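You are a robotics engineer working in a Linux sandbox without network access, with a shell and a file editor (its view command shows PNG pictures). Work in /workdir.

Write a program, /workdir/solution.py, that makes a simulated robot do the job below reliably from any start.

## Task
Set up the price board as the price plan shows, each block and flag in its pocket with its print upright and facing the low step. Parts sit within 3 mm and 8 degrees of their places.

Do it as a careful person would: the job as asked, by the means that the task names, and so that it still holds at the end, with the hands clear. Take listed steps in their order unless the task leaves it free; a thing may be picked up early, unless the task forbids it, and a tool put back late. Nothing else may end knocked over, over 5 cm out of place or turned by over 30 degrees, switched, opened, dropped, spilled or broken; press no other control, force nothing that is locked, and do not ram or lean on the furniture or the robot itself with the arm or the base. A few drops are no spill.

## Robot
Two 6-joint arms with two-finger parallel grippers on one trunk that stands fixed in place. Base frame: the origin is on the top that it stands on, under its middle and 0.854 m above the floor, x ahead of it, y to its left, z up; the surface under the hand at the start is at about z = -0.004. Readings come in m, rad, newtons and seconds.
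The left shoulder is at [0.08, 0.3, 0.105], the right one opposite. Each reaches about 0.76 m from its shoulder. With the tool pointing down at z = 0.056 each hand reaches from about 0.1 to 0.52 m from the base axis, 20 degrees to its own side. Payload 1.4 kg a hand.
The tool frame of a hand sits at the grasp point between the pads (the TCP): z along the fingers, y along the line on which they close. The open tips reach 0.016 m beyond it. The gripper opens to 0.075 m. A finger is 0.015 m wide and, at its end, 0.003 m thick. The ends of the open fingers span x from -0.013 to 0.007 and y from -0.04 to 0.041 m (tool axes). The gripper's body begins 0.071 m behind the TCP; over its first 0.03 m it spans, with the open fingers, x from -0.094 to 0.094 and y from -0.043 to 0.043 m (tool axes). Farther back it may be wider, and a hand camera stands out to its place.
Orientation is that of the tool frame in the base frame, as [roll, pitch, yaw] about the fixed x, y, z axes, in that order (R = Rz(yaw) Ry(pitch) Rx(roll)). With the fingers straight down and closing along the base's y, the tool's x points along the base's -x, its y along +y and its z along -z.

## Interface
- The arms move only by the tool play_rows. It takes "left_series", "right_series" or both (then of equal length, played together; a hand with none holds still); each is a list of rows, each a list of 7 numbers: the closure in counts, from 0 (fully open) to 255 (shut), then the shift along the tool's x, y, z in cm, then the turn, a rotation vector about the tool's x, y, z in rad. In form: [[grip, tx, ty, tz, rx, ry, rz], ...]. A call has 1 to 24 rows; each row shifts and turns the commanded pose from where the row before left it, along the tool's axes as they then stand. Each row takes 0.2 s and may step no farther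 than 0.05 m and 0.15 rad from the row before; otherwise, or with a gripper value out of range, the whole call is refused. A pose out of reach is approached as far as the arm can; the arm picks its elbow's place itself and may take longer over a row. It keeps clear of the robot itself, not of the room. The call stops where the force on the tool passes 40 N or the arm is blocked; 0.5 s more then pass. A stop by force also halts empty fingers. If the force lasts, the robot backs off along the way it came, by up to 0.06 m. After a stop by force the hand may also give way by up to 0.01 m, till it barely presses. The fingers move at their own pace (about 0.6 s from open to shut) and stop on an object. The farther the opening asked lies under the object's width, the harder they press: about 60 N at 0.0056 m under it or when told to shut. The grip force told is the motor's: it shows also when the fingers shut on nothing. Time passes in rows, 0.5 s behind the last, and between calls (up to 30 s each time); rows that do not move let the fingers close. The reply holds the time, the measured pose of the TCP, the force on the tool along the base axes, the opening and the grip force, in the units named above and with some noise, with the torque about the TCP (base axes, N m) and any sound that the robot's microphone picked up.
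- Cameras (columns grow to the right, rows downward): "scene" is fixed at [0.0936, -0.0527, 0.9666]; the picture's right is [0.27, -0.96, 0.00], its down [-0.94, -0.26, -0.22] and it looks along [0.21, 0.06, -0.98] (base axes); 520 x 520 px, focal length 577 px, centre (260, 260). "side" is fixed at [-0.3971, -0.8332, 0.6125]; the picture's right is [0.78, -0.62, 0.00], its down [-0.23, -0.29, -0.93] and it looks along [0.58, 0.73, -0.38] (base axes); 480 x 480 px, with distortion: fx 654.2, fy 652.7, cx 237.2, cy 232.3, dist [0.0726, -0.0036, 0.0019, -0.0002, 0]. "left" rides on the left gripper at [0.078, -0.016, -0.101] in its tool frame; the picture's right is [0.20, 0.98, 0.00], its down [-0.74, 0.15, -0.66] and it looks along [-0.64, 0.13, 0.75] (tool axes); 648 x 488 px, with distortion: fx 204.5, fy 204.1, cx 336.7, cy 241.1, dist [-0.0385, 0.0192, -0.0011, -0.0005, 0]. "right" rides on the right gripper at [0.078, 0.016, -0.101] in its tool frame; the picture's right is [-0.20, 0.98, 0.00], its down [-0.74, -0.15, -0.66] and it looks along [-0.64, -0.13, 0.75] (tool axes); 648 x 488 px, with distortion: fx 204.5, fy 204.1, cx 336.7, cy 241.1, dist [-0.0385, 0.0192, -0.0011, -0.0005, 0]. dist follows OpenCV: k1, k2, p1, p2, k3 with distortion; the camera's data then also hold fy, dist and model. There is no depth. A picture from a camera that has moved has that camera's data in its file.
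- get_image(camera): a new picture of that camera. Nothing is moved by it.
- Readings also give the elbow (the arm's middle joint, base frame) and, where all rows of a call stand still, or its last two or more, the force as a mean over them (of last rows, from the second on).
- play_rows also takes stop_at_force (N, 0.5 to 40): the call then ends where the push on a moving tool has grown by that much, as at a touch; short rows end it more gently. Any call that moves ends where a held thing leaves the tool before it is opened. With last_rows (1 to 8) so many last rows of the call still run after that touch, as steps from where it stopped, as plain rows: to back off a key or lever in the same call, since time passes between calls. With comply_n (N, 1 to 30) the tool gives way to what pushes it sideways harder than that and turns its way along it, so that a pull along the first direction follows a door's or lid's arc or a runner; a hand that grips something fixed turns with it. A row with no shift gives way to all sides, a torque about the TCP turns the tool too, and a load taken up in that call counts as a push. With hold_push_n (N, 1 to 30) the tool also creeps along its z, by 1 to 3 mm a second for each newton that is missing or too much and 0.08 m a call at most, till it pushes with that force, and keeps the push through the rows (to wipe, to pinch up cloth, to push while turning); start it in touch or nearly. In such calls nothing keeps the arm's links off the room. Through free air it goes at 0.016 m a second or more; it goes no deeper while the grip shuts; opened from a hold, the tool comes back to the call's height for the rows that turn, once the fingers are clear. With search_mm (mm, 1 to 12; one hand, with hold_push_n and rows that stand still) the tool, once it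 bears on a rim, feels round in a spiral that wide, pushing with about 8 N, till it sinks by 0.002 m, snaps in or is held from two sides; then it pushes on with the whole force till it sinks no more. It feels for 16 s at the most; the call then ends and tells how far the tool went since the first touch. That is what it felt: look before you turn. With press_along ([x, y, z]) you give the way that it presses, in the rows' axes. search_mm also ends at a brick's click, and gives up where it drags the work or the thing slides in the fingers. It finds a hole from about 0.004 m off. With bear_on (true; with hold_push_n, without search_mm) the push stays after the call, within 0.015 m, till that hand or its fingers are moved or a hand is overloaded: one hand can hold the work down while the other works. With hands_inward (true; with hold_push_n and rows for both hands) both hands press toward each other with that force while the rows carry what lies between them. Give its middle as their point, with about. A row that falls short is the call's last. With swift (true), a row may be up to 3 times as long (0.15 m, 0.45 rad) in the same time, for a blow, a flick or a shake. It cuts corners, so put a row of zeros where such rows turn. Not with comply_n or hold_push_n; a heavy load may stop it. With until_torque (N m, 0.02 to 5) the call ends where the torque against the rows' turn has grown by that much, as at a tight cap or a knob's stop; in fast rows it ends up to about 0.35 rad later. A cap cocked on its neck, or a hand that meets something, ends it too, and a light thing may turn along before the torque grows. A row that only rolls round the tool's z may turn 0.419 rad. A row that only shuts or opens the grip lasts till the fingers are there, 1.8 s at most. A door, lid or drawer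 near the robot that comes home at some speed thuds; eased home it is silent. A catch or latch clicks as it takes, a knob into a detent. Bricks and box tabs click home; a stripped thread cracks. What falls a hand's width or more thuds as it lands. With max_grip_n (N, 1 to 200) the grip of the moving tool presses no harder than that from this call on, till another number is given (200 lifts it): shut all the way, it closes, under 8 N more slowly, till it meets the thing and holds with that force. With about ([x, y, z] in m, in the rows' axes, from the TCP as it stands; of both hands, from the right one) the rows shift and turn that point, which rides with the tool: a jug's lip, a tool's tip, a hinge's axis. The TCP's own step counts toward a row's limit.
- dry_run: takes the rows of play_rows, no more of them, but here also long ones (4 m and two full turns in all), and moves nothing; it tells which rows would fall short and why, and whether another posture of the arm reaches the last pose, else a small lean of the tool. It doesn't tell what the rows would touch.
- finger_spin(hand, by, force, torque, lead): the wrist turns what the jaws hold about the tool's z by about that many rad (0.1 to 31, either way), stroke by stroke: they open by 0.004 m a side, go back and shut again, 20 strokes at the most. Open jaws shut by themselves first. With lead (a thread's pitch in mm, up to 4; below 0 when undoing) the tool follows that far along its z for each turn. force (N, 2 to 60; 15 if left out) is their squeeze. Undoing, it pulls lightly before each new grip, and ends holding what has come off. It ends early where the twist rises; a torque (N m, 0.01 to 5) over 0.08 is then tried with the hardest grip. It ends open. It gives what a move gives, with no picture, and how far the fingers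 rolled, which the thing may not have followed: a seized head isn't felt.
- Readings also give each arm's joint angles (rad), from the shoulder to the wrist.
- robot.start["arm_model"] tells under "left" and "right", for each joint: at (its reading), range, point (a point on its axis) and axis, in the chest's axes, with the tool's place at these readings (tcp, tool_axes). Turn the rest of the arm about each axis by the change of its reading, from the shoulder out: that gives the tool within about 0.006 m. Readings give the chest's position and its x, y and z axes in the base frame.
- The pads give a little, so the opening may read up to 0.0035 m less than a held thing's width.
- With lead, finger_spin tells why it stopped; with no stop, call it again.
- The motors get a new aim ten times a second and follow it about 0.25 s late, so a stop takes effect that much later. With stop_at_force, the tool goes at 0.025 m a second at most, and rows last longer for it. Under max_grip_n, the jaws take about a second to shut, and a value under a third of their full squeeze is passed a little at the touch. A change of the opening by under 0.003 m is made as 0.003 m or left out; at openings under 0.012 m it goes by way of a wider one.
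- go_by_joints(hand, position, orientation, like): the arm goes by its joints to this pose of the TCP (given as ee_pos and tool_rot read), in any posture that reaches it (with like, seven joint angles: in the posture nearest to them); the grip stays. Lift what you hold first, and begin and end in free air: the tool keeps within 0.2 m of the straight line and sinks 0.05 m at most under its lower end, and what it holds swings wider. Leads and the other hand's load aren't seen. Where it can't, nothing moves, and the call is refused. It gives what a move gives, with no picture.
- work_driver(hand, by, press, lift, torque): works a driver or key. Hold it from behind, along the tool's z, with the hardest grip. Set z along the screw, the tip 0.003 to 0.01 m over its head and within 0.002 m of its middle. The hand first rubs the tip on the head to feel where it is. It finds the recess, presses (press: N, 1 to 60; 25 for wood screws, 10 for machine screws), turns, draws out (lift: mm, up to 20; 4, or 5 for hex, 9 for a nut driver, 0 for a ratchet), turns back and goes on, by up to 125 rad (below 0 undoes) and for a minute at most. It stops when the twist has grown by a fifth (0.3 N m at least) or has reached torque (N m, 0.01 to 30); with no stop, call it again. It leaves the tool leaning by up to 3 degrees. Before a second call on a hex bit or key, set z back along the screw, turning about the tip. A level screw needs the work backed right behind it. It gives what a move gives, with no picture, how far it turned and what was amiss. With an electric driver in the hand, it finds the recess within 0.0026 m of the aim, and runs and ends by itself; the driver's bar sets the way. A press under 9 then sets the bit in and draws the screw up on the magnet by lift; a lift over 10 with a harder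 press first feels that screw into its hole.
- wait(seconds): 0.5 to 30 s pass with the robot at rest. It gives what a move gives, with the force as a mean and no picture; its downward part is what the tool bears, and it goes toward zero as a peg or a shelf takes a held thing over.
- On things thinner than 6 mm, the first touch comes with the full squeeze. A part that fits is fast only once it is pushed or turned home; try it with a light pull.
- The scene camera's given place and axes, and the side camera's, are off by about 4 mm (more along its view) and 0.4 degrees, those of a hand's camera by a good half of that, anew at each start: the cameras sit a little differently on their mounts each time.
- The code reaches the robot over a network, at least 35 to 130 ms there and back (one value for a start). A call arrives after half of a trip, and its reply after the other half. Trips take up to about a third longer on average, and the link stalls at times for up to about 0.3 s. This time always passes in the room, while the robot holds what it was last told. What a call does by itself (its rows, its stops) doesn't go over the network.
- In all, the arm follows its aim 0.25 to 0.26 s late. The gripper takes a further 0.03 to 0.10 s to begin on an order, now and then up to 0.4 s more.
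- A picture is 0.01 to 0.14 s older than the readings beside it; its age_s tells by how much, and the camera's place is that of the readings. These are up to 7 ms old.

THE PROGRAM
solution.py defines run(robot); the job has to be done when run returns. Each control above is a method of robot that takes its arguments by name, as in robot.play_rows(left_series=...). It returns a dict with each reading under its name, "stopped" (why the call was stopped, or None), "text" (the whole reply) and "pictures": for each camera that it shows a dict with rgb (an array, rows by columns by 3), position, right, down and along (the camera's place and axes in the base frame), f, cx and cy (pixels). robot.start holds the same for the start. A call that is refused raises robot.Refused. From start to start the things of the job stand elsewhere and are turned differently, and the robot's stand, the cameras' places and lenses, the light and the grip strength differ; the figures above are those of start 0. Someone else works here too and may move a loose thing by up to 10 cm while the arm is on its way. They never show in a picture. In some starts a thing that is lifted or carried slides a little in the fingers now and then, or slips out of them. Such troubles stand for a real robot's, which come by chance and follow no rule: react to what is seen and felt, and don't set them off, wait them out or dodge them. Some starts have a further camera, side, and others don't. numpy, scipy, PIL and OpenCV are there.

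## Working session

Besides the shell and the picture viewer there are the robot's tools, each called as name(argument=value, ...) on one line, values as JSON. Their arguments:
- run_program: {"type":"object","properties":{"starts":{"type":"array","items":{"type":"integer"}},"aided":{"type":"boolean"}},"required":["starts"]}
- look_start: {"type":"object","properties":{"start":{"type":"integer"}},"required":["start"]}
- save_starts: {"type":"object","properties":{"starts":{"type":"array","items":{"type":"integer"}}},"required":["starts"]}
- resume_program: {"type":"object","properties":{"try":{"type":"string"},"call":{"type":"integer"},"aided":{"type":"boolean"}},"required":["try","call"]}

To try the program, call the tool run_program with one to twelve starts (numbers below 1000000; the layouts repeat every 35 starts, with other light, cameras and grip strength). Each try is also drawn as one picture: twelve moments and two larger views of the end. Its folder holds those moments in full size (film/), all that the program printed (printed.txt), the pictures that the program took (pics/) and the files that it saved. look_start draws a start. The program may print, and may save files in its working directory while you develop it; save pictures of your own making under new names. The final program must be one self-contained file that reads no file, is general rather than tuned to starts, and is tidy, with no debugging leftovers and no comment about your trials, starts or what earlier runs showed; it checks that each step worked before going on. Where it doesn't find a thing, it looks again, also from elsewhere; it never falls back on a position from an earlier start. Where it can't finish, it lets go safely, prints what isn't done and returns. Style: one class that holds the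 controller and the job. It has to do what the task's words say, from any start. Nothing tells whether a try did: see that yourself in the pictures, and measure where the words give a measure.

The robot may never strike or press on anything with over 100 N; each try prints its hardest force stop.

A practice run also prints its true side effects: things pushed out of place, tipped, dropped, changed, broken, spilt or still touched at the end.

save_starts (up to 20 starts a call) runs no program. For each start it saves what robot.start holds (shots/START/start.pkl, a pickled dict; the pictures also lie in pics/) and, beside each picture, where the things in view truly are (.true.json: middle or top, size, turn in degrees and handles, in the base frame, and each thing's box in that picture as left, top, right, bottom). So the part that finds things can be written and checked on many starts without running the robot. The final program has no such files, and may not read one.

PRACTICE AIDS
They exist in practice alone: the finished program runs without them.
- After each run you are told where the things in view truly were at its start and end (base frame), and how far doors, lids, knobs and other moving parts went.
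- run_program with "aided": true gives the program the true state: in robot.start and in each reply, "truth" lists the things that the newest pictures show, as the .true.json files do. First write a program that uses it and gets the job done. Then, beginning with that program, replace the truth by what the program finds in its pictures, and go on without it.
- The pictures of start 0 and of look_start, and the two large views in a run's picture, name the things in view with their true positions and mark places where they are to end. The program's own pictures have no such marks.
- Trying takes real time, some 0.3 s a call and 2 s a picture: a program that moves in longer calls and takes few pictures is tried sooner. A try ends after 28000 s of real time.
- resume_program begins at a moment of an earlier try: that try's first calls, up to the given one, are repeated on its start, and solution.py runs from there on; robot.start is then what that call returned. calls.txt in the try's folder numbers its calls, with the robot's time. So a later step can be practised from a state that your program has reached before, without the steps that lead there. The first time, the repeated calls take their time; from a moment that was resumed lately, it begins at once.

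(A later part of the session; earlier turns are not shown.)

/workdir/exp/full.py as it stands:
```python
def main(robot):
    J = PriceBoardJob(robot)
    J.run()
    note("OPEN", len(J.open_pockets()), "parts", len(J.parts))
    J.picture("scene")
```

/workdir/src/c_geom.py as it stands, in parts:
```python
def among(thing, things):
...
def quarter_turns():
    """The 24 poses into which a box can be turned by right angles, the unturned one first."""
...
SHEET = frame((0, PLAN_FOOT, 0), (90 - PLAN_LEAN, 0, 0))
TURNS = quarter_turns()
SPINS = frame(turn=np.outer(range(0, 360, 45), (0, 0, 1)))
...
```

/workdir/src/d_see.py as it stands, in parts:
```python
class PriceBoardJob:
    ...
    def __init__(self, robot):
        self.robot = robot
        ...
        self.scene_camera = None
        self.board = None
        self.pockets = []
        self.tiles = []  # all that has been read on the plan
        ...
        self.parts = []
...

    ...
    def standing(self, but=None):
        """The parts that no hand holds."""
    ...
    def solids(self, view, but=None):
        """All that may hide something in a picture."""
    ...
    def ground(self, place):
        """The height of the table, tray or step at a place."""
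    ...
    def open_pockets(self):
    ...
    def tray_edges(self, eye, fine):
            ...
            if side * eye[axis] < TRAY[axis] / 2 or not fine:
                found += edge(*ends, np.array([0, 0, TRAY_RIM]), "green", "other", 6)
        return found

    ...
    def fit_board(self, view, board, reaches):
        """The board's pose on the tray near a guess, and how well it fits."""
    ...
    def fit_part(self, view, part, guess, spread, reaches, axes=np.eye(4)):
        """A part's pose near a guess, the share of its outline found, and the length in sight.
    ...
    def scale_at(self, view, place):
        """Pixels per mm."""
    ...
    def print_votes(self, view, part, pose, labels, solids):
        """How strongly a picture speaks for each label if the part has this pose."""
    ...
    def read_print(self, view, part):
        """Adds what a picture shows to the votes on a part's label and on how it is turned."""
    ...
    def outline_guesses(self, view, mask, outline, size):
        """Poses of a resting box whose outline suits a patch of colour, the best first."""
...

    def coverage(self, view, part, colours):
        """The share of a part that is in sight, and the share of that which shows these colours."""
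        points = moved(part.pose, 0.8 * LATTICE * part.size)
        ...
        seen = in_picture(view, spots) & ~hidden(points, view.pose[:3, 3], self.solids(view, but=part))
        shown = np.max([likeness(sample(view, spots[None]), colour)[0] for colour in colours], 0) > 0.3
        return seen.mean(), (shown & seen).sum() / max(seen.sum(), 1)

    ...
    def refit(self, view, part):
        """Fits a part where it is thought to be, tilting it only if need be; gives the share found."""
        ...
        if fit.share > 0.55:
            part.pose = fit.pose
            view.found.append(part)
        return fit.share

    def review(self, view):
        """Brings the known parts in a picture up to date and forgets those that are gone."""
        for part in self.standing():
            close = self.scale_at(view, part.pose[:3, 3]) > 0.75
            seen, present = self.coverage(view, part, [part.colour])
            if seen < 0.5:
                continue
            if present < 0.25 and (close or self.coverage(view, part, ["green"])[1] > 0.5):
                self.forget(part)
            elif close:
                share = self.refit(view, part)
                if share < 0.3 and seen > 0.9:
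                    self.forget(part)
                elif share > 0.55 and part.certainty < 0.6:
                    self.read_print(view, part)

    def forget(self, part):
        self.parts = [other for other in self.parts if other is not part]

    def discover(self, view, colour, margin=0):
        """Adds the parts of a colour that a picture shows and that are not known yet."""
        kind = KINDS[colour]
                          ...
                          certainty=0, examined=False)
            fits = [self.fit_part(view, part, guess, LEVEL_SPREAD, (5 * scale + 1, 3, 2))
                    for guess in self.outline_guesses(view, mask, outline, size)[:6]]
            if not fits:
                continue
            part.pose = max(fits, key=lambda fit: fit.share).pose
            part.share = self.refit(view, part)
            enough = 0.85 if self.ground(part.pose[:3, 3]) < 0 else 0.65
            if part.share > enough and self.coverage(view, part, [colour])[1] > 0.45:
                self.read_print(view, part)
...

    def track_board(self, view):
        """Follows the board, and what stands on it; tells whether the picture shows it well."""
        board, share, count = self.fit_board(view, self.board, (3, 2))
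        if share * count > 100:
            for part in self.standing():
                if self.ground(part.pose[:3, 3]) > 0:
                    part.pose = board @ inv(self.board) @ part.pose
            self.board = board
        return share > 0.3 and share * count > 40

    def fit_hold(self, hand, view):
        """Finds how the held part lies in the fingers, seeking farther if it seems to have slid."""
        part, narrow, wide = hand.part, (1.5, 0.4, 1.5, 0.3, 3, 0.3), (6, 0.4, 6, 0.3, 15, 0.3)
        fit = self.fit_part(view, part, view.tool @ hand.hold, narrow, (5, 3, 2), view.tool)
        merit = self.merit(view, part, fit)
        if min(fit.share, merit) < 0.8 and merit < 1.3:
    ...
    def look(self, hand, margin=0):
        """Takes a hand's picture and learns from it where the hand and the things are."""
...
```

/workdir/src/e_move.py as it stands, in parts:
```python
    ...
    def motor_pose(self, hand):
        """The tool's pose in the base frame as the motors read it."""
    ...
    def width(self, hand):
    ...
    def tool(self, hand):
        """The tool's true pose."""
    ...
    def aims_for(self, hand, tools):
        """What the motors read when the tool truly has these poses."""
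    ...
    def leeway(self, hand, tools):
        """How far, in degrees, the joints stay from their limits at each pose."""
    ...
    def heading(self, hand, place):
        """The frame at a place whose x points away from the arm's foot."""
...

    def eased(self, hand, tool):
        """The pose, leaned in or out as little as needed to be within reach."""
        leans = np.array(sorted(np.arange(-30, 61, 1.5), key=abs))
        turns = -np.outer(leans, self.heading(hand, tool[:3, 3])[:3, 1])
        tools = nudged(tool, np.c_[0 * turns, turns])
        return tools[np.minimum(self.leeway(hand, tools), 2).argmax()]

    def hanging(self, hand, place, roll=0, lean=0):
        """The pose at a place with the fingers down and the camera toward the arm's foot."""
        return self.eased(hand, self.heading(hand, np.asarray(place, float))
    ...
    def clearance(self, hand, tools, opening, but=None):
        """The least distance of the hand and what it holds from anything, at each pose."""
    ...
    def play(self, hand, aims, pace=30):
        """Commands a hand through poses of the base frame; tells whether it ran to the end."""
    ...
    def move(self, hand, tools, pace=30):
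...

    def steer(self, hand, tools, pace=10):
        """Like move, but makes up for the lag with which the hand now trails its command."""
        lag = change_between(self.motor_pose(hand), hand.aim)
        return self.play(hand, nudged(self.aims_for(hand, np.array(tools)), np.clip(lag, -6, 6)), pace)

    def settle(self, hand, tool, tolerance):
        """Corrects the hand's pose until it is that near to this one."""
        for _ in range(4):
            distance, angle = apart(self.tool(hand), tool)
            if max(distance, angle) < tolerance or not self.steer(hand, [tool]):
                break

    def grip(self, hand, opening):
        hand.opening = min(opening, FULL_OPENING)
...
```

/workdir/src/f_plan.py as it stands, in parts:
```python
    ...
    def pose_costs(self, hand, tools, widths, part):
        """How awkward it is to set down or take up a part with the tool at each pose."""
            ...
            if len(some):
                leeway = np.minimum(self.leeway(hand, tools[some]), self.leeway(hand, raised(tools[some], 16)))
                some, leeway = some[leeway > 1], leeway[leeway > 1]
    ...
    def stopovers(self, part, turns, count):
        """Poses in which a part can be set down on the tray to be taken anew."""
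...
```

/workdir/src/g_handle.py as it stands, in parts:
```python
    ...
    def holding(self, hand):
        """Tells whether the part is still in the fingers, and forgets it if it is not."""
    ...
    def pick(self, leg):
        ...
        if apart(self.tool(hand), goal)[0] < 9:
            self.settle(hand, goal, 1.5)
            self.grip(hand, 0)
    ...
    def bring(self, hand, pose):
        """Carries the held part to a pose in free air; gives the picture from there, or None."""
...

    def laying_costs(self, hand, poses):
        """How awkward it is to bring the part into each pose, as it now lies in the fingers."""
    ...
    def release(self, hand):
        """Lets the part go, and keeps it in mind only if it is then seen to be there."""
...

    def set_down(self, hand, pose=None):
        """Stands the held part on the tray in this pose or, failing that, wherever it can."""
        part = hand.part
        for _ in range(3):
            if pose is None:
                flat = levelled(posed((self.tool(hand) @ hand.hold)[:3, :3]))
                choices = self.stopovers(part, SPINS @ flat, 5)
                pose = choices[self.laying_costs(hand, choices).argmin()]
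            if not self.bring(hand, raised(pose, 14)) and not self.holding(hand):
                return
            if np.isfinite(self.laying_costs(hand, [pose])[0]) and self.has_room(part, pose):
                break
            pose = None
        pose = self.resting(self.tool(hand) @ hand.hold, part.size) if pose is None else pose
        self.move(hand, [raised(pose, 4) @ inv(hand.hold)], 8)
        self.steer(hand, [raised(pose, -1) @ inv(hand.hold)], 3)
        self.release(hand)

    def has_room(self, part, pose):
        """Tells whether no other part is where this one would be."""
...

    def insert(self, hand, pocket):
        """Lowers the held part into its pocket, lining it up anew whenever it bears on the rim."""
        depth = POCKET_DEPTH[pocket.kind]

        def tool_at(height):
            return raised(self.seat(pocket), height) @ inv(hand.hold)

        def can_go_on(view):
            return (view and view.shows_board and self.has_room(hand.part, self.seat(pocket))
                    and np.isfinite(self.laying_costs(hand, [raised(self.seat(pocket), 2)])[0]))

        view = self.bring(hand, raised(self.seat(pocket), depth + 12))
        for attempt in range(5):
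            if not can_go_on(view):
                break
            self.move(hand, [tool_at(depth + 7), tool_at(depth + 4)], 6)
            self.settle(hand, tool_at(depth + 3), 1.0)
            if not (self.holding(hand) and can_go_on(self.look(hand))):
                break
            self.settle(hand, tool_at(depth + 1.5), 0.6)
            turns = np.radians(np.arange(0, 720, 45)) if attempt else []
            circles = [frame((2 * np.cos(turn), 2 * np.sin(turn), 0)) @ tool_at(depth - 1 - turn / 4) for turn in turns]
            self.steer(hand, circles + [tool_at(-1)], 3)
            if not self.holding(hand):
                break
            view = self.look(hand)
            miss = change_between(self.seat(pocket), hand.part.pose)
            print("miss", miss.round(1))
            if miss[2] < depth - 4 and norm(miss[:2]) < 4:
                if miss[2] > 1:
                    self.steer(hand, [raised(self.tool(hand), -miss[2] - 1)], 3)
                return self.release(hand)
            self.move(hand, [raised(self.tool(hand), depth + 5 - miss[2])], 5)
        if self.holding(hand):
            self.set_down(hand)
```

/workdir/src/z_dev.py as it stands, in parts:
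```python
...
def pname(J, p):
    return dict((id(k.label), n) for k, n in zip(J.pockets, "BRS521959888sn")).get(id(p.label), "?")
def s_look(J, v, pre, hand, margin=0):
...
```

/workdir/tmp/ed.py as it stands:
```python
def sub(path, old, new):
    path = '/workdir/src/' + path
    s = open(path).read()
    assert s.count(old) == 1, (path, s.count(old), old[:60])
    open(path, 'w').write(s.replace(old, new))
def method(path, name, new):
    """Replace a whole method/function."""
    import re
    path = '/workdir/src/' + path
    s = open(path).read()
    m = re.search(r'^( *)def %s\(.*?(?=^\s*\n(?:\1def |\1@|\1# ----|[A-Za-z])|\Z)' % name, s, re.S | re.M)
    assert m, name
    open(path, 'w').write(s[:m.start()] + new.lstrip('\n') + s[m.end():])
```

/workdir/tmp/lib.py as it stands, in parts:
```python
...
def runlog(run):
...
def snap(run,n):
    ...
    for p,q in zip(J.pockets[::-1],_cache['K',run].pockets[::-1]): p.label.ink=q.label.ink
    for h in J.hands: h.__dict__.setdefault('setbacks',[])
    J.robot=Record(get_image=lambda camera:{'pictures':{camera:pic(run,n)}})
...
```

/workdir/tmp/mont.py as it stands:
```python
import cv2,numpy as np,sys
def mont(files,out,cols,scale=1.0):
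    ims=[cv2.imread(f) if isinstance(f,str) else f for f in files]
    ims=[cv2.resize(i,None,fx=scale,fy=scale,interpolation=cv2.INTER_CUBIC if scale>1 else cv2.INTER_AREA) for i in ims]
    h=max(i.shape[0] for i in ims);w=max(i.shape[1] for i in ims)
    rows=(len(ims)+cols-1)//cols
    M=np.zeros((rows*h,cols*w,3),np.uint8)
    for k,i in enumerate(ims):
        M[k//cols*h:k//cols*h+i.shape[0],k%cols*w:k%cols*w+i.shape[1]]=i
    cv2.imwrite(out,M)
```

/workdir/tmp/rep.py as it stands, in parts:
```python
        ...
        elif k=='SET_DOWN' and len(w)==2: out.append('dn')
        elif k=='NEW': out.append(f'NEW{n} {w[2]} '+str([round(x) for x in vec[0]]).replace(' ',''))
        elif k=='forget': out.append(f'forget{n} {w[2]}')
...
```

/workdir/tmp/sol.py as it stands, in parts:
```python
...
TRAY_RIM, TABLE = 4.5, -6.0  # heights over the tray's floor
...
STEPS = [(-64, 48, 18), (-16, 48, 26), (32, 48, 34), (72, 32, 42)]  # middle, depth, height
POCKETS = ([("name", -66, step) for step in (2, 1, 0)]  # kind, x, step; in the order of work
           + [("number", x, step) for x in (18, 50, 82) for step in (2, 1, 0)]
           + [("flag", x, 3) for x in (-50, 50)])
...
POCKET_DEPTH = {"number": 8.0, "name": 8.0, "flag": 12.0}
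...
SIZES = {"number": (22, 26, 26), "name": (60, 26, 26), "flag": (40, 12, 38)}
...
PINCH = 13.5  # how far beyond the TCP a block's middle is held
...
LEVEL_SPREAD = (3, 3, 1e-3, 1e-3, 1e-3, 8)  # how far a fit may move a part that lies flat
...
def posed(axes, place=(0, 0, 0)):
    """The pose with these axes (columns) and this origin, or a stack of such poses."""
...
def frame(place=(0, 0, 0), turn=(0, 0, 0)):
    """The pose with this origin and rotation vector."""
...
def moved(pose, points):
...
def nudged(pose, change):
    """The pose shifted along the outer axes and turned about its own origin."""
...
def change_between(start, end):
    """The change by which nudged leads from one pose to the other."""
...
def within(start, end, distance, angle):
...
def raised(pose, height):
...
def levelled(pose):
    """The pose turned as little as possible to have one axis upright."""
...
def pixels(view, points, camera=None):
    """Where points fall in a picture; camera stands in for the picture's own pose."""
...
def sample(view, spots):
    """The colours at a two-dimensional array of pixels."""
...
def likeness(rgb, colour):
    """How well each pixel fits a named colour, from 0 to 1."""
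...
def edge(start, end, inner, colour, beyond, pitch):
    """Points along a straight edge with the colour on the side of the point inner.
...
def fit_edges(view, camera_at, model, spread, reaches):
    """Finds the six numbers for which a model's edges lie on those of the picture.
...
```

```bash
cd /workdir/tmp && python3 - <<'E'
from ed import *
sub('d_see.py','''        self.board = None
''','''        self.tray = np.eye(4)
        self.board = None
''')
sub('d_see.py','''found += edge(*ends, np.array([0, 0, TRAY_RIM]), "green", "other", 6)''','''found += edge(*moved(self.tray, ends), np.array([0, 0, TRAY_RIM]), "green", "other", 6)''')
method('d_see.py','track_board','''
    def track_board(self, view):
        """Follows the board, what stands on it, and the tray; tells whether the board is in sight."""
        board, share, count = self.fit_board(view, self.board, (3, 2))
        if share * count > 100:
            for part in self.standing():
                if self.ground(part.pose[:3, 3]) > 0:
                    part.pose = board @ inv(self.board) @ part.pose
            self.board = board
            model = self.tray_edges(view.pose[:3, 3], True), self.solids(view)
            change, _, _ = fit_edges(view, lambda c: frame(-c[:3]) @ view.pose, lambda *_: model,
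                                     (2, 2, 1e-4, 1, 1, 1), (6, 3))
            self.tray = nudged(self.tray, change / 2)
        return share > 0.3 and share * count > 40
''')
method('d_see.py','review','''
    def review(self, view):
        """Brings the known parts in a picture up to date and forgets those that are gone."""
        for part in self.standing():
            seen, present = self.coverage(view, part, part.colour)
            if seen < 0.5:
                continue
            if self.scale_at(view, part.pose[:3, 3]) < 0.75:
                if present < 0.25 and self.coverage(view, part, "green")[1] > 0.5:
                    self.forget(part)
                continue
            share = self.refit(view, part) if present > 0.25 else 0
            if share > 0.55:
                view.found.append(part)
                if part.certainty < 0.6:
                    self.read_print(view, part)
            elif self.print_votes(view, part, part.pose, [part.label], self.solids(view, but=part))[0] > 0.12:
                view.found.append(part)
            elif present <= 0.25 or (share < 0.3 and seen > 0.9):
                self.forget(part)
''')
sub('d_see.py','''            part.pose = fit.pose
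            view.found.append(part)
''','''            part.pose = fit.pose
''')
sub('d_see.py','def coverage(self, view, part, colours):','def coverage(self, view, part, colour):')
sub('d_see.py','shows these colours','shows this colour')
sub('d_see.py','''np.max([likeness(sample(view, spots[None]), colour)[0] for colour in colours], 0) > 0.3''','''likeness(sample(view, spots[None]), colour)[0] > 0.3''')
sub('d_see.py','self.coverage(view, part, [colour])','self.coverage(view, part, colour)')
sub('d_see.py','''            fits = [self.fit_part(view, part, guess, LEVEL_SPREAD, (5 * scale + 1, 3, 2))
                    for guess in self.outline_guesses(view, mask, outline, size)[:6]]
''','''            fits = [self.fit_part(view, part, guess, LEVEL_SPREAD, (5 * scale + 1, 3, 2))
                    for guess in self.outline_guesses(view, mask, outline, size)[:6]]
            for seat in (self.seat(pocket) for pocket in self.open_pockets() if pocket.kind == kind):
                if cv2.pointPolygonTest(cv2.convexHull(outline), pixels(view, seat[:3, 3]).tolist(), True) > -3:
                    fits.append(self.fit_part(view, part, seat, LEVEL_SPREAD, (3, 2)))
                    fits[-1].share += 0.1
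''')
method('e_move.py','eased','''
    def eased(self, hand, tool):
        """The pose, leaned in or out about a held part's foot as little as needed to be within reach."""
        leans = np.array(sorted(np.arange(-30, 61, 1.5), key=abs))
        turns = -np.outer(leans, self.heading(hand, tool[:3, 3])[:3, 1])
        pivot = frame((0, 0, 2 * PINCH))
        tools = nudged(tool @ pivot, np.c_[0 * turns, turns]) @ inv(pivot)
        return tools[np.minimum(self.leeway(hand, tools), 2).argmax()]
''')
sub('f_plan.py','raised(tools[some], 16)','raised(tools[some], 22)')
method('g_handle.py','laying_costs','''
    def can_lay(self, hand, pose):
        """Tells whether the part, as it now lies in the fingers, can be lowered into a pose."""
        tools = np.array([raised(pose, height) for height in (2, 12)]) @ inv(hand.hold)
        return (self.has_room(hand.part, pose) and within(tools[1], self.eased(hand, tools[1]), 5, 4)
                and self.clearance(hand, tools, self.width(hand) + 5, hand.part).min() > 0)
''')
method('g_handle.py','set_down','''
    def set_down(self, hand, pose=None):
        """Stands the held part on the tray in this pose or, failing that, wherever it can."""
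        part = hand.part
        for attempt in range(3):
            if attempt or pose is None:
                flat = levelled(posed((self.tool(hand) @ hand.hold)[:3, :3]))
                choices = np.array(self.stopovers(part, SPINS @ flat, 5))
                widths = np.full(len(choices), self.width(hand))
                pose = choices[self.pose_costs(hand, choices @ inv(hand.hold), widths, part).argmin()]
            self.bring(hand, raised(pose, 14))
            if not self.holding(hand):
                return
            if self.can_lay(hand, pose):
                break
        self.move(hand, [self.eased(hand, raised(pose, height) @ inv(hand.hold)) for height in (6, 1, -2, -4)], 8)
        self.release(hand)
''')
method('g_handle.py','insert','''
    def insert(self, hand, pocket):
        """Lowers the held part into its pocket, lining it up anew whenever it bears on the rim."""
        depth, offset = POCKET_DEPTH[pocket.kind], np.zeros(2)

        def tool_at(height, shift=(0, 0)):
            return self.eased(hand, frame((*(offset + shift), height)) @ self.seat(pocket) @ inv(hand.hold))

        def can_go_on(view):
            return view and view.shows_board and self.can_lay(hand, self.seat(pocket))

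        view = self.bring(hand, raised(self.seat(pocket), depth + 12))
        for radius in (0, 0, 3, 4.5, 4.5):
            if not can_go_on(view):
                break
            self.move(hand, [tool_at(depth + 8), tool_at(depth + 4)], 6)
            self.settle(hand, tool_at(depth + 3), 1.5)
            if not (self.holding(hand) and can_go_on(self.look(hand))):
                break
            self.settle(hand, tool_at(depth + 1.5), 0.6)
            circles = [tool_at(depth - 2 - turn / 4, radius * np.array([np.cos(turn), np.sin(turn)]))
                       for turn in np.radians(np.arange(0, 720, 45)) if radius]
            self.steer(hand, circles + [tool_at(-4)], 3)
            if not self.holding(hand):
                break
            view = self.look(hand)
            miss = change_between(self.seat(pocket), hand.part.pose)
            print("miss", miss.round(1))
            if miss[2] < depth - 4.5 and norm(miss[:2]) < 4:
                return self.release(hand)
            # Pictures err most along the line of sight, and the rim's known height shows by how much.
            sight = (hand.part.pose - view.pose)[:3, 3]
            offset = np.clip(0.7 * (miss[2] - depth) * sight[:2] / sight[2], -2, 2)
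        if self.holding(hand):
            self.set_down(hand)
''')
method('e_move.py','steer','''
    def steer(self, hand, tools, pace=10):
        """Like move, but makes up for the lag with which the hand now trails its command."""
        lag = change_between(self.motor_pose(hand), hand.aim)
        return self.play(hand, nudged(self.aims_for(hand, np.array(tools)), np.clip(lag, -6, 6)), pace)
''')
E
python3 - <<'E'
from lib import *
# vertical lag before and after the descent
import re
for run in ('009_start2','009_start22'):
    st,L,S=runlog(run)
    for l in open(f'/workdir/runs/{run}/notes.txt'):
        if ' miss ' not in l: continue
        n=int(l.split()[0]); J,h=snap(run,n); J.tray=np.eye(4)
        m=max(k for k in S if k<n); aim=snap(run,m)[1].aim; s=''
        for nm,kw,o in L[m:n-1]:
            for r in kw[h.name+'_series']: aim=aim@frame(np.array(r[1:4])*10,np.degrees(r[4:]))
            J.reading=o; s+=' %4.1f'%change_between(J.motor_pose(h),aim)[2]
        print(n,s,end=' |')
E
```

```text
36   0.9  2.3  3.7  5.0  2.7 |77   3.2  2.8  1.2 -0.3 -0.7 |99   1.8  2.2  2.5  2.9  0.6 |124   3.7  3.5  2.1  3.0  2.8 |148   0.2  1.5  3.9  5.4 -0.5 |157   0.3  2.8  4.0  4.0 -1.7 |167   1.8  2.8  3.2  3.3 -1.1 |193   2.4  1.7  0.5 -0.5 -1.7 |218   2.4  4.2  3.5 -2.5 -3.1 |240   1.6  1.8 -3.0  0.5 -1.0 |262   0.3 -1.8 -0.4 -2.3 -3.2 |301   1.6  0.4 -0.3 -0.9 -6.5 |313   1.0  3.1  2.3  0.5 -2.6 |357   0.9  2.4  2.4 -1.7 |404  -0.1  0.2  0.7  1.2 -0.5 |429   1.9  1.5  1.5  1.6 -2.7 |455   0.9  0.6  0.3 -0.1 -10.7 |464  -0.3  0.5  1.3  2.3 -8.1 |474   1.5 -0.8 -0.7 -10.3 |485  -0.8 -0.4  0.8  2.2 -8.0 |495   0.7  0.2  0.5 -9.5 |522   2.6  4.0  4.6  4.1 -1.6 |34   1.5  1.9  1.2 |62  -0.5  1.5  2.4  3.5 -1.5 |90   2.0  1.9  2.2 -0.9 |134   1.3  2.0  2.4  0.2 -1.1 |177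   0.1  1.4  1.8  2.2 -1.0 |205   2.3 -0.8  1.7  0.4 -4.9 |212   0.4  0.4  0.7 |252  -1.1 -1.1 -0.9 -2.1 |296   0.1  1.5  2.5  2.7 -1.7 |324   4.3  4.4  1.2 -0.5 -0.6 |360  -0.3 -1.4 |404   2.1  3.2  2.0  1.5  0.4 |444  -0.5  1.6  2.7  2.6  0.2 |463   2.8 |509  -0.8 -0.2  0.5  1.2 -0.7 |
```

```bash
cd /workdir/tmp && python3 - <<'E'
from ed import *
method('e_move.py','move','''
    def move(self, hand, tools, pace=30, lag=np.zeros(6)):
        """Moves a hand through poses of the world, commanding it beyond them by the lag."""
        return self.play(hand, nudged(self.aims_for(hand, np.array(tools)), lag), pace)
''')
method('e_move.py','steer','''
    def lag(self, hand):
        """By how much the hand now trails its command."""
        return np.clip(change_between(self.motor_pose(hand), hand.aim), -6, 6)
''')
method('e_move.py','settle','''
    def settle(self, hand, tool, tolerance):
        """Corrects the hand's pose until it is that near to this one; its height counts less."""
        for _ in range(4):
            error = change_between(self.tool(hand) @ PIVOT, tool @ PIVOT) * (1, 1, 0.4, 0.4, 0.4, 0.7)
            if norm(error) < tolerance or not self.move(hand, [tool], 10, self.lag(hand)):
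                break
''')
sub('e_move.py','''        pivot = frame((0, 0, 2 * PINCH))
        tools = nudged(tool @ pivot, np.c_[0 * turns, turns]) @ inv(pivot)''','''        tools = nudged(tool @ PIVOT, np.c_[0 * turns, turns]) @ inv(PIVOT)''')
sub('c_geom.py','TURNS = quarter_turns()','PIVOT = frame((0, 0, 2 * PINCH))  # about where a held part\'s foot is, in the tool frame\nTURNS = quarter_turns()')
sub('g_handle.py','self.settle(hand, goal, 1.5)','self.settle(hand, goal, 1.1)')
sub('g_handle.py','''            self.move(hand, [tool_at(depth + 8), tool_at(depth + 4)], 6)
            self.settle(hand, tool_at(depth + 3), 1.5)''','''            self.move(hand, [tool_at(depth + 9), tool_at(depth + 5)], 6)
            self.settle(hand, tool_at(depth + 4), 1.5)''')
sub('g_handle.py','self.settle(hand, tool_at(depth + 1.5), 0.6)','self.settle(hand, tool_at(depth + 1.5), 0.7)')
sub('g_handle.py','self.steer(hand, circles + [tool_at(-4)], 3)','self.move(hand, circles + [tool_at(0), tool_at(-6)], 3, self.lag(hand) * (1, 1, 0, 1, 1, 1))')
s=open('lib.py').read().replace("    for h in J.hands: h.__dict__","    J.__dict__.setdefault('tray',np.eye(4))\n    for h in J.hands: h.__dict__"); open('lib.py','w').write(s)
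E
cat t_all.py; cat > t_all.py <<'E'
from lib import *
for run in sys.argv[1:]:
    run,_,sel=run.partition(':'); st,L,S=runlog(run); sh=[]; tray=np.eye(4); t0=time.time()
    for n in map(int,sel.split(',')) if sel else sorted(S):
        J,h=snap(run,n); names={id(p.label):c for p,c in zip(J.pockets,'BRS521959888sn')}
        if 'tray' not in S[n]: J.tray=tray
        before=[(p,p.pose) for p in J.standing()]; v=J.look(h); sh.append(v.share); tray=J.tray
        ev=['-'+names[id(p.label)] for p,_ in before if not among(p,J.parts)]
        ev+=['~'+names[id(p.label)]+str(change_between(q,p.pose).round()) for p,q in before if not within(p.pose,q,3,6)]
        ev+=['+'+names.get(id(p.label),'?')+str(change_between(np.eye(4),p.pose).round()) for p in J.standing() if not among(p,[b for b,_ in before])]
        if (ev and n>20) or not v.placed: print(run,n,v.placed,*ev)
    print(run,np.percentile(sh,[0,5,25,50]),tray[:2,3],'%.2f s/look'%((time.time()-t0)/len(sh)))
E
(python3 t_all.py 009_start2 & python3 t_all.py 009_start22; wait); cd ..; ./build.sh exp/full.py
```

```text
from lib import *
# re-run every logged look with the current code; report oddities
for run in sys.argv[1:]:
  T=[];SH=[]
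  for n in runlog(run)[2]:
    J,h=snap(run,n); before=list(J.parts); t0=time.time(); v=J.look(h); T.append(time.time()-t0); SH.append(v.share)
    if not v.placed: print(run,n,'unplaced')
    for p in J.parts:
        if not among(p,before): print(run,n,'new',p.colour,change_between(np.eye(4),p.pose).round(),'%.2f'%p.share)
    for p in before:
        if not among(p,J.parts): print(run,n,'lost',p.colour,p.pose[:3,3].round())
  print(run,'time %.2f max %.2f'%(np.mean(T),max(T)),'share',np.percentile(SH,[0,10,50]))
009_start22 232 True ~9[ 1. -3. -0.  0.  0.  0.]
009_start22 383 True ~8[ 0. -4. -0.  0.  0.  0.]
009_start22 396 True ~2[-4. -0.  0.  0. -0.  0.]
009_start22 398 True ~2[ 4.  0. -0.  0.  0. -0.]
009_start22 424 True ~8[ 0. -4. -0.  0.  0.  2.]
009_start22 473 True +R[ 38. -82.  31.   0.   0.  -0.]
009_start22 480 True +R[ 39. -82.  31.   0.   0.  -0.]
009_start22 482 True +R[ 39. -82.  31.   0.   0.  -0.]
009_start22 488 True +R[ 38. -82.  31.   0.   0.  -0.]
009_start22 516 True +R[ 39. -82.  31.   0.   0.  -0.]
009_start22 518 True +R[ 39. -82.  31.   0.   0.   0.]
009_start22 [0.53 0.6  0.72 0.79] [-0.43 -1.73] 0.48 s/look
009_start2 59 True ~5[-1.  2. -0. -0. -0.  7.]
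009_start2 89 True +R[ 38. -84.  31.  -0.  -0.  -1.]
009_start2 93 True +R[ 39. -84.  31.  -0.  -0.  -1.]
009_start2 99 True +R[ 39. -84.  31.  -0.  -0.  -0.]
009_start2 102 True +R[ 39. -84.  31.   0.  -0.  -0.]
009_start2 104 True ~R[   2.    4.   -7. -101.    8.   -2.]
009_start2 208 True ~n[-3.  0. -0.  0. -0.  3.]
009_start2 247 True ~9[-0. -5.  0. -0. -0.  5.]
009_start2 334 True ~S[-0. -5.  0.  0. -0. -0.] ~8[-0. -7. -0.  0. -0. -0.]
009_start2 338 True ~S[-0. -4. -0. -0. -0. -0.] ~8[-0. -4.  0. -0.  0. -0.] ~1[ 0. -4. -0.  0.  0.  3.]
009_start2 378 True ~S[ 0. -5. -0.  0.  0. -0.] ~8[ 0. -7. -0.  0. -0.  3.]
009_start2 383 True ~S[-0. -5. -0.  0. -0. -0.] ~8[-0. -5.  0. -0.  0. -0.] ~1[-0. -5.  0.  0.  0.  2.]
009_start2 531 True +R[ 39. -85.  31.   0.  -0.   0.]
009_start2 533 True +R[ 39. -85.  31.   0.  -0.   1.]
009_start2 538 True +R[ 39. -85.  31.   0.  -0.  -1.]
009_start2 542 True +R[ 36. -83.  31.   0.  -0.  -0.]
009_start2 [0.51 0.56 0.65 0.72] [-0.55 -4.09] 0.59 s/look
1538 solution.py
```

run_program(starts=[16,19,7,33], aided=true)

```text
start 16: the program ran to its end; ended at 487 s after 357 calls; force stops 0; side effects: none; picture: runs/010_start16/film.png
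truly, at the start (base frame, m): strudel name block middle [0.452, -0.107, 0.022], turned -102.0 degrees; number block middle [0.32, 0.085, 0.022], turned -102.0 degrees; number block middle [0.377, 0.072, 0.022], turned -102.0 degrees; number block middle [0.504, 0.102, 0.022], turned -102.0 degrees; rolls name block middle [0.432, -0.2, 0.022], turned -102.0 degrees; number block middle [0.274, 0.152, 0.022], turned -102.0 degrees; number block middle [0.331, 0.139, 0.022], turned -102.0 degrees; number block middle [0.447, 0.115, 0.022], turned -102.0 degrees; bagels name block middle [0.471, -0.014, 0.022], turned -102.0 degrees; number block middle [0.435, 0.06, 0.022], turned -102.0 degrees; number block middle [0.262, 0.097, 0.022], turned -102.0 degrees; number block middle [0.389, 0.127, 0.022], turned -102.0 degrees; sale flag middle [0.38, -0.291, 0.028], turned -102.0 degrees; new flag middle [0.438, -0.304, 0.028], turned -102.0 degrees; shop scale tare button middle [0.44, 0.263, 0.062], slid to -0.0 (shut 0.0, open 0.002); price board middle [0.269, -0.176, 0.03], turned -102.0 degrees
truly, at the end (base frame, m): strudel name block middle [0.221, -0.097, 0.032], turned -102.0 degrees; number block middle [0.204, -0.179, 0.032], turned -102.0 degrees; number block middle [0.291, -0.231, 0.048], turned -103.0 degrees; number block middle [0.189, -0.243, 0.032], turned -102.0 degrees; rolls name block middle [0.267, -0.108, 0.04], turned -102.0 degrees; number block middle [0.251, -0.189, 0.04], turned -102.0 degrees; number block middle [0.244, -0.222, 0.04], turned -102.0 degrees; number block middle [0.236, -0.252, 0.04], turned -102.0 degrees; bagels name block middle [0.314, -0.118, 0.048], turned -102.0 degrees; number block middle [0.297, -0.2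, 0.048], turned -103.0 degrees; number block middle [0.196, -0.211, 0.032], turned -102.0 degrees; number block middle [0.283, -0.263, 0.048], turned -102.0 degrees; sale flag middle [0.351, -0.142, 0.058], turned -102.0 degrees; new flag middle [0.33, -0.239, 0.058], turned -102.0 degrees; rusk pouch middle [0.264, -0.389, 0.009], turned -104.0 degrees; rusk pouch middle [0.24, -0.501, 0.01], turned -99.0 degrees
truly, parts that move: shop scale tare button slides from 0 (shut) to 2 (open) mm: -0 at the start, -0 to -0 on the way, -0 at the end

start 19: the program ran to its end; ended at 586 s after 411 calls; force stops 0; side effects: none; picture: runs/010_start19/film.png
truly, at the start (base frame, m): strudel name block middle [0.482, 0.044, 0.022], turned -81.0 degrees; number block middle [0.29, 0.176, 0.022], turned -81.0 degrees; number block middle [0.348, 0.185, 0.022], turned -81.0 degrees; number block middle [0.456, 0.259, 0.022], turned -81.0 degrees; rolls name block middle [0.497, -0.05, 0.022], turned -81.0 degrees; number block middle [0.223, 0.222, 0.022], turned -81.0 degrees; number block middle [0.281, 0.231, 0.022], turned -81.0 degrees; number block middle [0.398, 0.249, 0.022], turned -81.0 degrees; bagels name block middle [0.467, 0.138, 0.022], turned -81.0 degrees; number block middle [0.407, 0.194, 0.022], turned -81.0 degrees; number block middle [0.232, 0.167, 0.022], turned -81.0 degrees; number block middle [0.34, 0.24, 0.022], turned -81.0 degrees; sale flag middle [0.481, -0.154, 0.028], turned -81.0 degrees; new flag middle [0.54, -0.144, 0.028], turned -81.0 degrees; rusk pouch middle [0.407, -0.287, 0.009], turned -83.0 degrees; shop scale tare button middle [0.339, 0.386, 0.062], slid to -0.0 (shut 0.0, open 0.002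)
truly, at the end (base frame, m): strudel name block middle [0.263, -0.029, 0.032], turned -81.0 degrees; number block middle [0.275, -0.113, 0.032], turned -81.0 degrees; number block middle [0.376, -0.13, 0.048], turned -81.0 degrees; number block middle [0.286, -0.175, 0.032], turned -81.0 degrees; rolls name block middle [0.31, -0.022, 0.04], turned -81.0 degrees; number block middle [0.322, -0.105, 0.04], turned -82.0 degrees; number block middle [0.329, -0.136, 0.04], turned -81.0 degrees; number block middle [0.334, -0.168, 0.04], turned -81.0 degrees; bagels name block middle [0.358, -0.014, 0.048], turned -80.0 degrees; number block middle [0.371, -0.099, 0.048], turned -81.0 degrees; number block middle [0.281, -0.144, 0.032], turned -82.0 degrees; number block middle [0.381, -0.161, 0.048], turned -81.0 degrees; sale flag middle [0.4, -0.025, 0.058], turned -81.0 degrees; new flag middle [0.415, -0.123, 0.058], turned -81.0 degrees; shop scale tare button middle [0.339, 0.386, 0.062], slid to -0.0 (shut 0.0, open 0.002); rusk pouch middle [0.425, -0.4, 0.009], turned -78.0 degrees
truly, parts that move: shop scale tare button slides from 0 (shut) to 2 (open) mm: -0 at the start, -0 to -0 on the way, -0 at the end

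start 7: the program ran to its end; ended at 708 s after 472 calls; force stops 0; side effects: none; picture: runs/010_start7/film.png
truly, at the start (base frame, m): strudel name block middle [0.469, -0.08, 0.019], turned -99.0 degrees; number block middle [0.327, 0.105, 0.019], turned -99.0 degrees; number block middle [0.385, 0.096, 0.019], turned -99.0 degrees; number block middle [0.511, 0.132, 0.019], turned -99.0 degrees; rolls name block middle [0.454, -0.173, 0.019], turned -99.0 degrees; number block middle [0.277, 0.169, 0.019], turned -99.0 degrees; number block middle [0.336, 0.16, 0.019], turned -99.0 degrees; number block middle [0.452, 0.142, 0.019], turned -99.0 degrees; bagels name block middle [0.484, 0.014, 0.019], turned -99.0 degrees; number block middle [0.444, 0.086, 0.019], turned -99.0 degrees; number block middle [0.269, 0.114, 0.019], turned -99.0 degrees; number block middle [0.394, 0.151, 0.019], turned -99.0 degrees; sale flag middle [0.407, -0.267, 0.025], turned -99.0 degrees; new flag middle [0.466, -0.277, 0.025], turned -99.0 degrees; shop scale tare button middle [0.438, 0.29, 0.059], slid to -0.0 (shut 0.0, open 0.002); rusk pouch middle [0.297, -0.372, 0.006], turned -101.0 degrees
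truly, at the end (base frame, m): strudel name block middle [0.237, -0.083, 0.029], turned -100.0 degrees; number block middle [0.225, -0.166, 0.029], turned -99.0 degrees; number block middle [0.315, -0.213, 0.045], turned -99.0 degrees; number block middle [0.215, -0.23, 0.029], turned -99.0 degrees; rolls name block middle [0.286, -0.09, 0.037], turned -99.0 degrees; number block middle [0.273, -0.174, 0.037], turned -99.0 degrees; number block middle [0.267, -0.205, 0.037], turned -99.0 degrees; number block middle [0.262, -0.237, 0.037], turned -99.0 degrees; bagels name block middle [0.332, -0.098, 0.045], turned -100.0 degrees; number block middle [0.319, -0.181, 0.045], turned -99.0 degrees; number block middle [0.22, -0.198, 0.029], turned -99.0 degrees; number block middle [0.309, -0.244, 0.045], turned -99.0 degrees; sale flag middle [0.37, -0.119, 0.055], turned -99.0 degrees; new flag middle [0.354, -0.219, 0.055], turned -99.0 degrees; rusk pouch middle [0.297, -0.372, 0.006], turned -101.0 degrees; rusk pouch middle [0.279, -0.485, 0.007], turned -96.0 degrees
truly, parts that move: shop scale tare button slides from 0 (shut) to 2 (open) mm: -0 at the start, -0 to -0 on the way, -0 at the end

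start 33: the program ran to its end; ended at 528 s after 407 calls; force stops 0; side effects: none; picture: runs/010_start33/film.png
truly, at the start (base frame, m): strudel name block middle [0.455, -0.123, 0.023], turned -101.0 degrees; number block middle [0.321, 0.068, 0.023], turned -101.0 degrees; number block middle [0.379, 0.056, 0.023], turned -101.0 degrees; number block middle [0.505, 0.087, 0.023], turned -101.0 degrees; rolls name block middle [0.436, -0.216, 0.023], turned -101.0 degrees; number block middle [0.274, 0.134, 0.023], turned -101.0 degrees; number block middle [0.332, 0.123, 0.023], turned -101.0 degrees; number block middle [0.448, 0.099, 0.023], turned -101.0 degrees; bagels name block middle [0.473, -0.03, 0.023], turned -101.0 degrees; number block middle [0.436, 0.044, 0.023], turned -101.0 degrees; number block middle [0.263, 0.079, 0.023], turned -101.0 degrees; number block middle [0.39, 0.111, 0.023], turned -101.0 degrees; sale flag middle [0.384, -0.307, 0.029], turned -101.0 degrees; new flag middle [0.443, -0.319, 0.029], turned -101.0 degrees; shop scale tare button middle [0.439, 0.248, 0.063], slid to -0.0 (shut 0.0, open 0.002); price board middle [0.273, -0.193, 0.031], turned -101.0 degrees
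truly, at the end (base frame, m): strudel name block middle [0.224, -0.114, 0.033], turned -102.0 degrees; number block middle [0.208, -0.198, 0.033], turned -102.0 degrees; number block middle [0.294, -0.249, 0.049], turned -102.0 degrees; number block middle [0.195, -0.26, 0.033], turned -102.0 degrees; rolls name block middle [0.271, -0.124, 0.041], turned -102.0 degrees; number block middle [0.254, -0.207, 0.041], turned -102.0 degrees; number block middle [0.248, -0.238, 0.041], turned -102.0 degrees; number block middle [0.242, -0.269, 0.041], turned -102.0 degrees; bagels name block middle [0.317, -0.135, 0.049], turned -102.0 degrees; number block middle [0.301, -0.216, 0.049], turned -101.0 degrees; number block middle [0.199, -0.232, 0.036], turned -102.0 degrees; number block middle [0.289, -0.28, 0.049], turned -101.0 degrees; sale flag middle [0.354, -0.159, 0.059], turned -102.0 degrees; new flag middle [0.334, -0.257, 0.059], turned -102.0 degrees; rusk pouch middle [0.269, -0.407, 0.01], turned -103.0 degrees; rusk pouch middle [0.246, -0.519, 0.01], turned -98.0 degrees
truly, parts that move: shop scale tare button slides from 0 (shut) to 2 (open) mm: -0 at the start, -0 to -0 on the way, -0 at the end
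```

```bash
cd /workdir; sed -i "s/elif k=='NEW': out/elif k=='NEW' and int(n)<28: out.append('+'+w[2])\n        elif k=='NEW': out/" tmp/rep.py; python3 tmp/rep.py 010
```

```text
010_start16 PT10 +R | 15:B Rv15 <22 hold 0.99 -3.9 -2.9 -0.8> m-2 ok | 33:R Rv0 <41 hold 0.94 -0.9 8.5 -1.4> m-1 ok | 52:S Rv0 <68 hold 0.52 -0.5 0.6 -0.5> m-2 ok | 74:5 Lu5 dn | 90:5 Ru0 m-0 ok | 108:2 Ru20 m5 m0 ok | 132:1 Ru5 <143 hold 0.40 0.0 0.0 0.0> <147 hold 0.51 0.4 0.1 0.1> m0 ok | 152:9 Rv10 m0 ok | 171:5 Ru25 <179 hold 0.49 0.0 0.0 0.0> <181 hold 0.47 0.0 0.0 0.0> m2 ok | 189:9 Rv5 m-1 ok | 211:8 Lv0 dn | 229:8 Rv0 m0 ok | 252:8 Lv0 dn <261 hold 0.98 0.0 3.4 -2.3> | 269:8 Rv0 m-0 ok | 287:2 Rv0 NOPICK | 291:8 Rv40 <301 view 1 0.50 356> <307 view 1 0.50 302> m-0 ok | 312:s Rv0 m0 ok | 333:n Rv0 m0 ok 350 INSPECT 356 OPEN 0 parts 14 357 END real 733 cpu 59 

010_start19 PT10 | 16:B Lv5 m-2 ok | 34:R Rv15 <42 hold 0.52 -2.1 1.6 0.6> 42 SET_DOWN ASIDE UNSEATED49[-108.6, -23.4, -18.0, -0.0, -0.0, 45.0] | 52:R Lv5 m-1 ok | 70:S Lv15 m-2 ok | 92:5 Lu0 dn | 107:5 Ru0 m0 ok | 128:2 Lv10 m-2 ok | 149:1 Lu5 m-1 ok | 166:9 Lu0 dn | 180:9 Rv0 m-0 ok | 201:5 Lv0 dn | 216:5 Rv0 m0 ok | 237:9 Lv15 m-1 ok | 259:8 Lv0 dn | 275:8 Rv0 m-0 ok | 298:8 Lv5 dn | 314:8 Rv0 m-1 ok | 333:8 Lv5 dn | 349:8 Rv0 m-0 ok | 370:s Rv5 m0 ok | 387:n Rv15 m0 ok 406 INSPECT 410 OPEN 0 parts 14 411 END real 822 cpu 57 

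010_start33 PT10 | 15:B Rv10 m-1 ok | 39:R Rv0 m-1 ok | 60:S Rv0 <72 hold 0.50 0.0 0.0 0.0> m0 ok | 77:5 Rv15 m-0 ok | 99:2 Rv10 m-1 ok | 123:1 Rv5 forget125 1 NEW125 1 [-101,-86,13,0,0,-2] forget125 1 NOPICK | 127:1 Ru0 NEW129 1 [-87,-90,13,0,0,-1] forget129 1 NOPICK | 131:1 Rv0 m2 ok | 152:9 Rv10 m-0 ok | 172:2 Ru0 m-0 ok | 190:5 Rv15 m0 ok | 210:9 Rv5 m-1 ok | 229:8 Lv0 dn | 245:8 Rv0 m-0 ok | 269:8 Lv0 dn | 286:8 Rv0 m0 ok | 306:8 Rv35 m25 <333 view 1 0.53 419> m8 <342 view 1 0.53 422> <344 view 1 0.49 317> m-0 ok | 349:s Rv0 m-0 ok | 367:n Rv0 m-1 ok | 385:5 Rv0 m0 ok 402 INSPECT 406 OPEN 0 parts 14 407 END real 819 cpu 58 

010_start7 PT10 | 16:B Lu15 <24 hold 0.97 5.7 1.0 1.6> m-0 ok | 38:R Rv0 m-1 ok | 58:S Rv5 m-1 ok | 78:5 Lu5 dn | 93:5 Ru0 m-1 ok | 112:2 Ru30 m-0 ok | 130:1 Ru15 m-1 ok | 151:9 Lu0 dn | 166:9 Rv0 m-0 ok | 187:5 Lv0 dn | 203:5 Rv0 m-1 ok | 222:9 Rv5 m-2 ok | 242:8 Lv0 dn | 258:8 Rv0 forget261 8 NEW261 8 [-46,-84,13,0,0,51] forget261 8 NOPICK | 263:8 Rv0 forget266 8 NEW266 8 [-29,-58,13,0,0,56] forget266 8 NOPICK | 268:8 Rv0 m-0 ok | 289:8 Lv5 dn | 306:8 Rv0 m-1 ok | 330:2 Rv0 NOPICK | 335:8 Lv0 forget338 8 NOPICK 338 SEARCH 338 OVERVIEW NEW341 8 [-217,107,13,0,0,1] | 343:8 Lv0 forget346 8 NOPICK 346 SEARCH 346 OVERVIEW NEW349 8 [-217,107,13,0,0,1] | 351:8 Lv0 forget354 8 NOPICK 354 SEARCH 354 OVERVIEW NEW357 8 [-217,107,13,0,0,1] | 359:8 Lv0 forget362 8 NOPICK 362 SEARCH 362 OVERVIEW NEW365 8 [-217,107,13,0,0,1] | 367:8 Lv0 forget370 8 NOPICK 370 SEARCH 370 OVERVIEW NEW373 8 [-217,107,13,0,0,1] | 375:s Rv0 m-0 ok | 396:n Rv0 m-1 ok | 415:8 Lv0 forget418 8 NOPICK 418 SEARCH 418 OVERVIEW NEW421 8 [-217,107,13,0,0,1] | 423:8 Lv5 dn | 442:8 Rv0 m-1 ok | 460:1 Rv5 NOPICK 462 INSPECT 471 OPEN 0 parts 14 472 END real 910 cpu 66 
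```

```bash
cd /workdir/tmp; cat > t_truth.py <<'E'
from lib import *
def world(st):
    b=[t for t in st['truth'] if t['name'].startswith('bagels')][0]
    s=[t for t in st['truth'] if t['name'].startswith('rolls')][0]
    return frame(np.array(b['centre'])*1000,(0,0,b['yaw']))@frame((200,-164,-13))
def things(o): return o.get('truth') or []
if __name__=='__main__':
  for run in sys.argv[1:]:
    st,L,S=runlog(run); W=inv(world(st)); last={}
    seats=np.array([(x,STEPS[s][0],STEPS[s][2]-POCKET_DEPTH[k]+SIZES[k][2]/2) for k,x,s in POCKETS])
    for n,(nm,kw,o) in enumerate(L,1):
        if nm!='get_image': continue
        held=None
        if n in S:
            for h in S[n]['hands']:
                if h.part: J,h=snap(run,n); held=(inv(J.board)@J.tool(h)@h.hold)[:3,3]
        for t in things(o):
            if not('block' in t['name'] or 'flag' in t['name']): continue
            p=moved(W,np.array(t['centre'])*1000); k=norm(seats-p,axis=1).argmin(); d=p-seats[k]
            if norm(d)>16 or (held is not None and norm(held-p)<14): continue
            if k in last and (norm(d-last[k][0])>2.1 or abs(t['tilt']-last[k][1])>2) or (k not in last and (d[2]>1.5 or t['tilt']>2)): print(run,n,'BRS521959888sn'[k],POCKETS[k][1:],d.round(),'tilt',t['tilt'])
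            last[k]=d,t['tilt']
E
python3 t_truth.py 010_start33 010_start16 010_start19 010_start7;  awk '$1>=306 && $1<=349' ../runs/010_start33/notes.txt | cut -c1-190; awk '$1>=402' ../runs/010_start33/notes.txt | cut -c1-190
```

```text
010_start33 333 9 (50, 0) [ 3. -2.  3.] tilt 52
306 PICK 8 [-214.8  106.6   13. ] cert 0.80 right v 35 to [ 188.2 -129.7   23. ] t=399
308 look r [-204.  102.   56.] 1 0.84 88 inn [-0.3 -2.3  0.4 -0.7 -1.  -0.8] brd 0 [0. 0. 0.]
312 picked True w 24.9 [ 0.3 -0.  20. ]
315 look r [ 189. -128.   64.] 1 0.61 501 inn [-11.9  -0.5   1.9  -0.4   2.8  -0.6] hold 0.75 [-2.3  0.   0.8 -0.  -0.1  0. ] brd 1 [ 0.1 -0.  -0. ]
321 look r [ 188. -128.   64.] 1 0.63 497 inn [-1.5  0.7  1.5  0.6  0.6 -0. ] hold 0.87 [-0.3 -0.1  0.4 -0.   0.2  0. ] brd 1 [-0.  -0.2  0.1]
327 look r [ 188. -126.   63.] 1 0.66 495 inn [ 0.6  1.7  2.   0.2  0.  -0.1] hold 0.86 [-0.4 -0.   0.  -0.  -1.2  0.1] brd 1 [0.1 0.  0. ]
327 miss [-14.9   3.6  24.7  -0.    2.2  -0.4]
333 look r [ 208. -137.   47.] 1 0.53 419 inn [-1.3 -2.4 -3.3 -1.  -0.5  0.4] hold 0.93 [-0.7 -0.4  0.2 -0.  -0.9 -0. ] brd 1 [0. 0. 0.]
339 look r [ 206. -131.   47.] 1 0.56 389 inn [ 1.   0.7  0.7  0.4 -0.1 -0.2] hold 1.00 [-0.2  0.   0.3 -0.  -0.2  0. ] brd 1 [0. 0. 0.]
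339 miss [ 2.7  0.   7.7  0.5 -0.1 -1.2]
342 look r [ 202. -131.   49.] 1 0.53 422 inn [-0.3 -1.2 -1.8 -0.4  0.1  0.3] hold 0.93 [ 0.5 -0.1 -0.4 -0.   0.1  0. ] brd 1 [-0.  -0.3  0.1]
344 look r [ 202. -130.   39.] 1 0.49 317 inn [ 1.1  0.3  0.   0.1  0.1 -0.1] hold 1.00 [-0.2  0.1  0.2 -0.  -0.3  0. ] brd 0 [0. 0. 0.]
344 miss [-1.5  0.8 -0.4 -0.1  0.7 -0.3]
347 look r [ 202. -134.   74.] 1 0.69 552 inn [-0.3 -1.7 -1.9 -0.4 -0.   0.2] brd 1 [ 0.   0.1 -0.1]
347 SEATED True [ 0.4 -0.   0.  -0.   0.  -0.5]
349 PICK s [195.8  66.7  19. ] cert 0.89 right v 0 to [55.9  5.5 49. ] t=450
402 look r [123. -33.  91.] 1 0.74 601 inn [-0.8  0.5 -0.3  0.   0.1 -0.1] brd 1 [-0.  0. -0.]
402 SEATED True [ 0.1 -0.6 -0.  -0.  -0.   0.6]
402 INSPECT 
405 look l [ 27. -72. 112.] 1 0.61 625 inn [ 1.4 -0.1 -2.   1.7  0.6  0.7] brd 1 [ 0.1 -0.  -0.1]
406 OPEN 0 parts 14
407 END real 819 cpu 58
```

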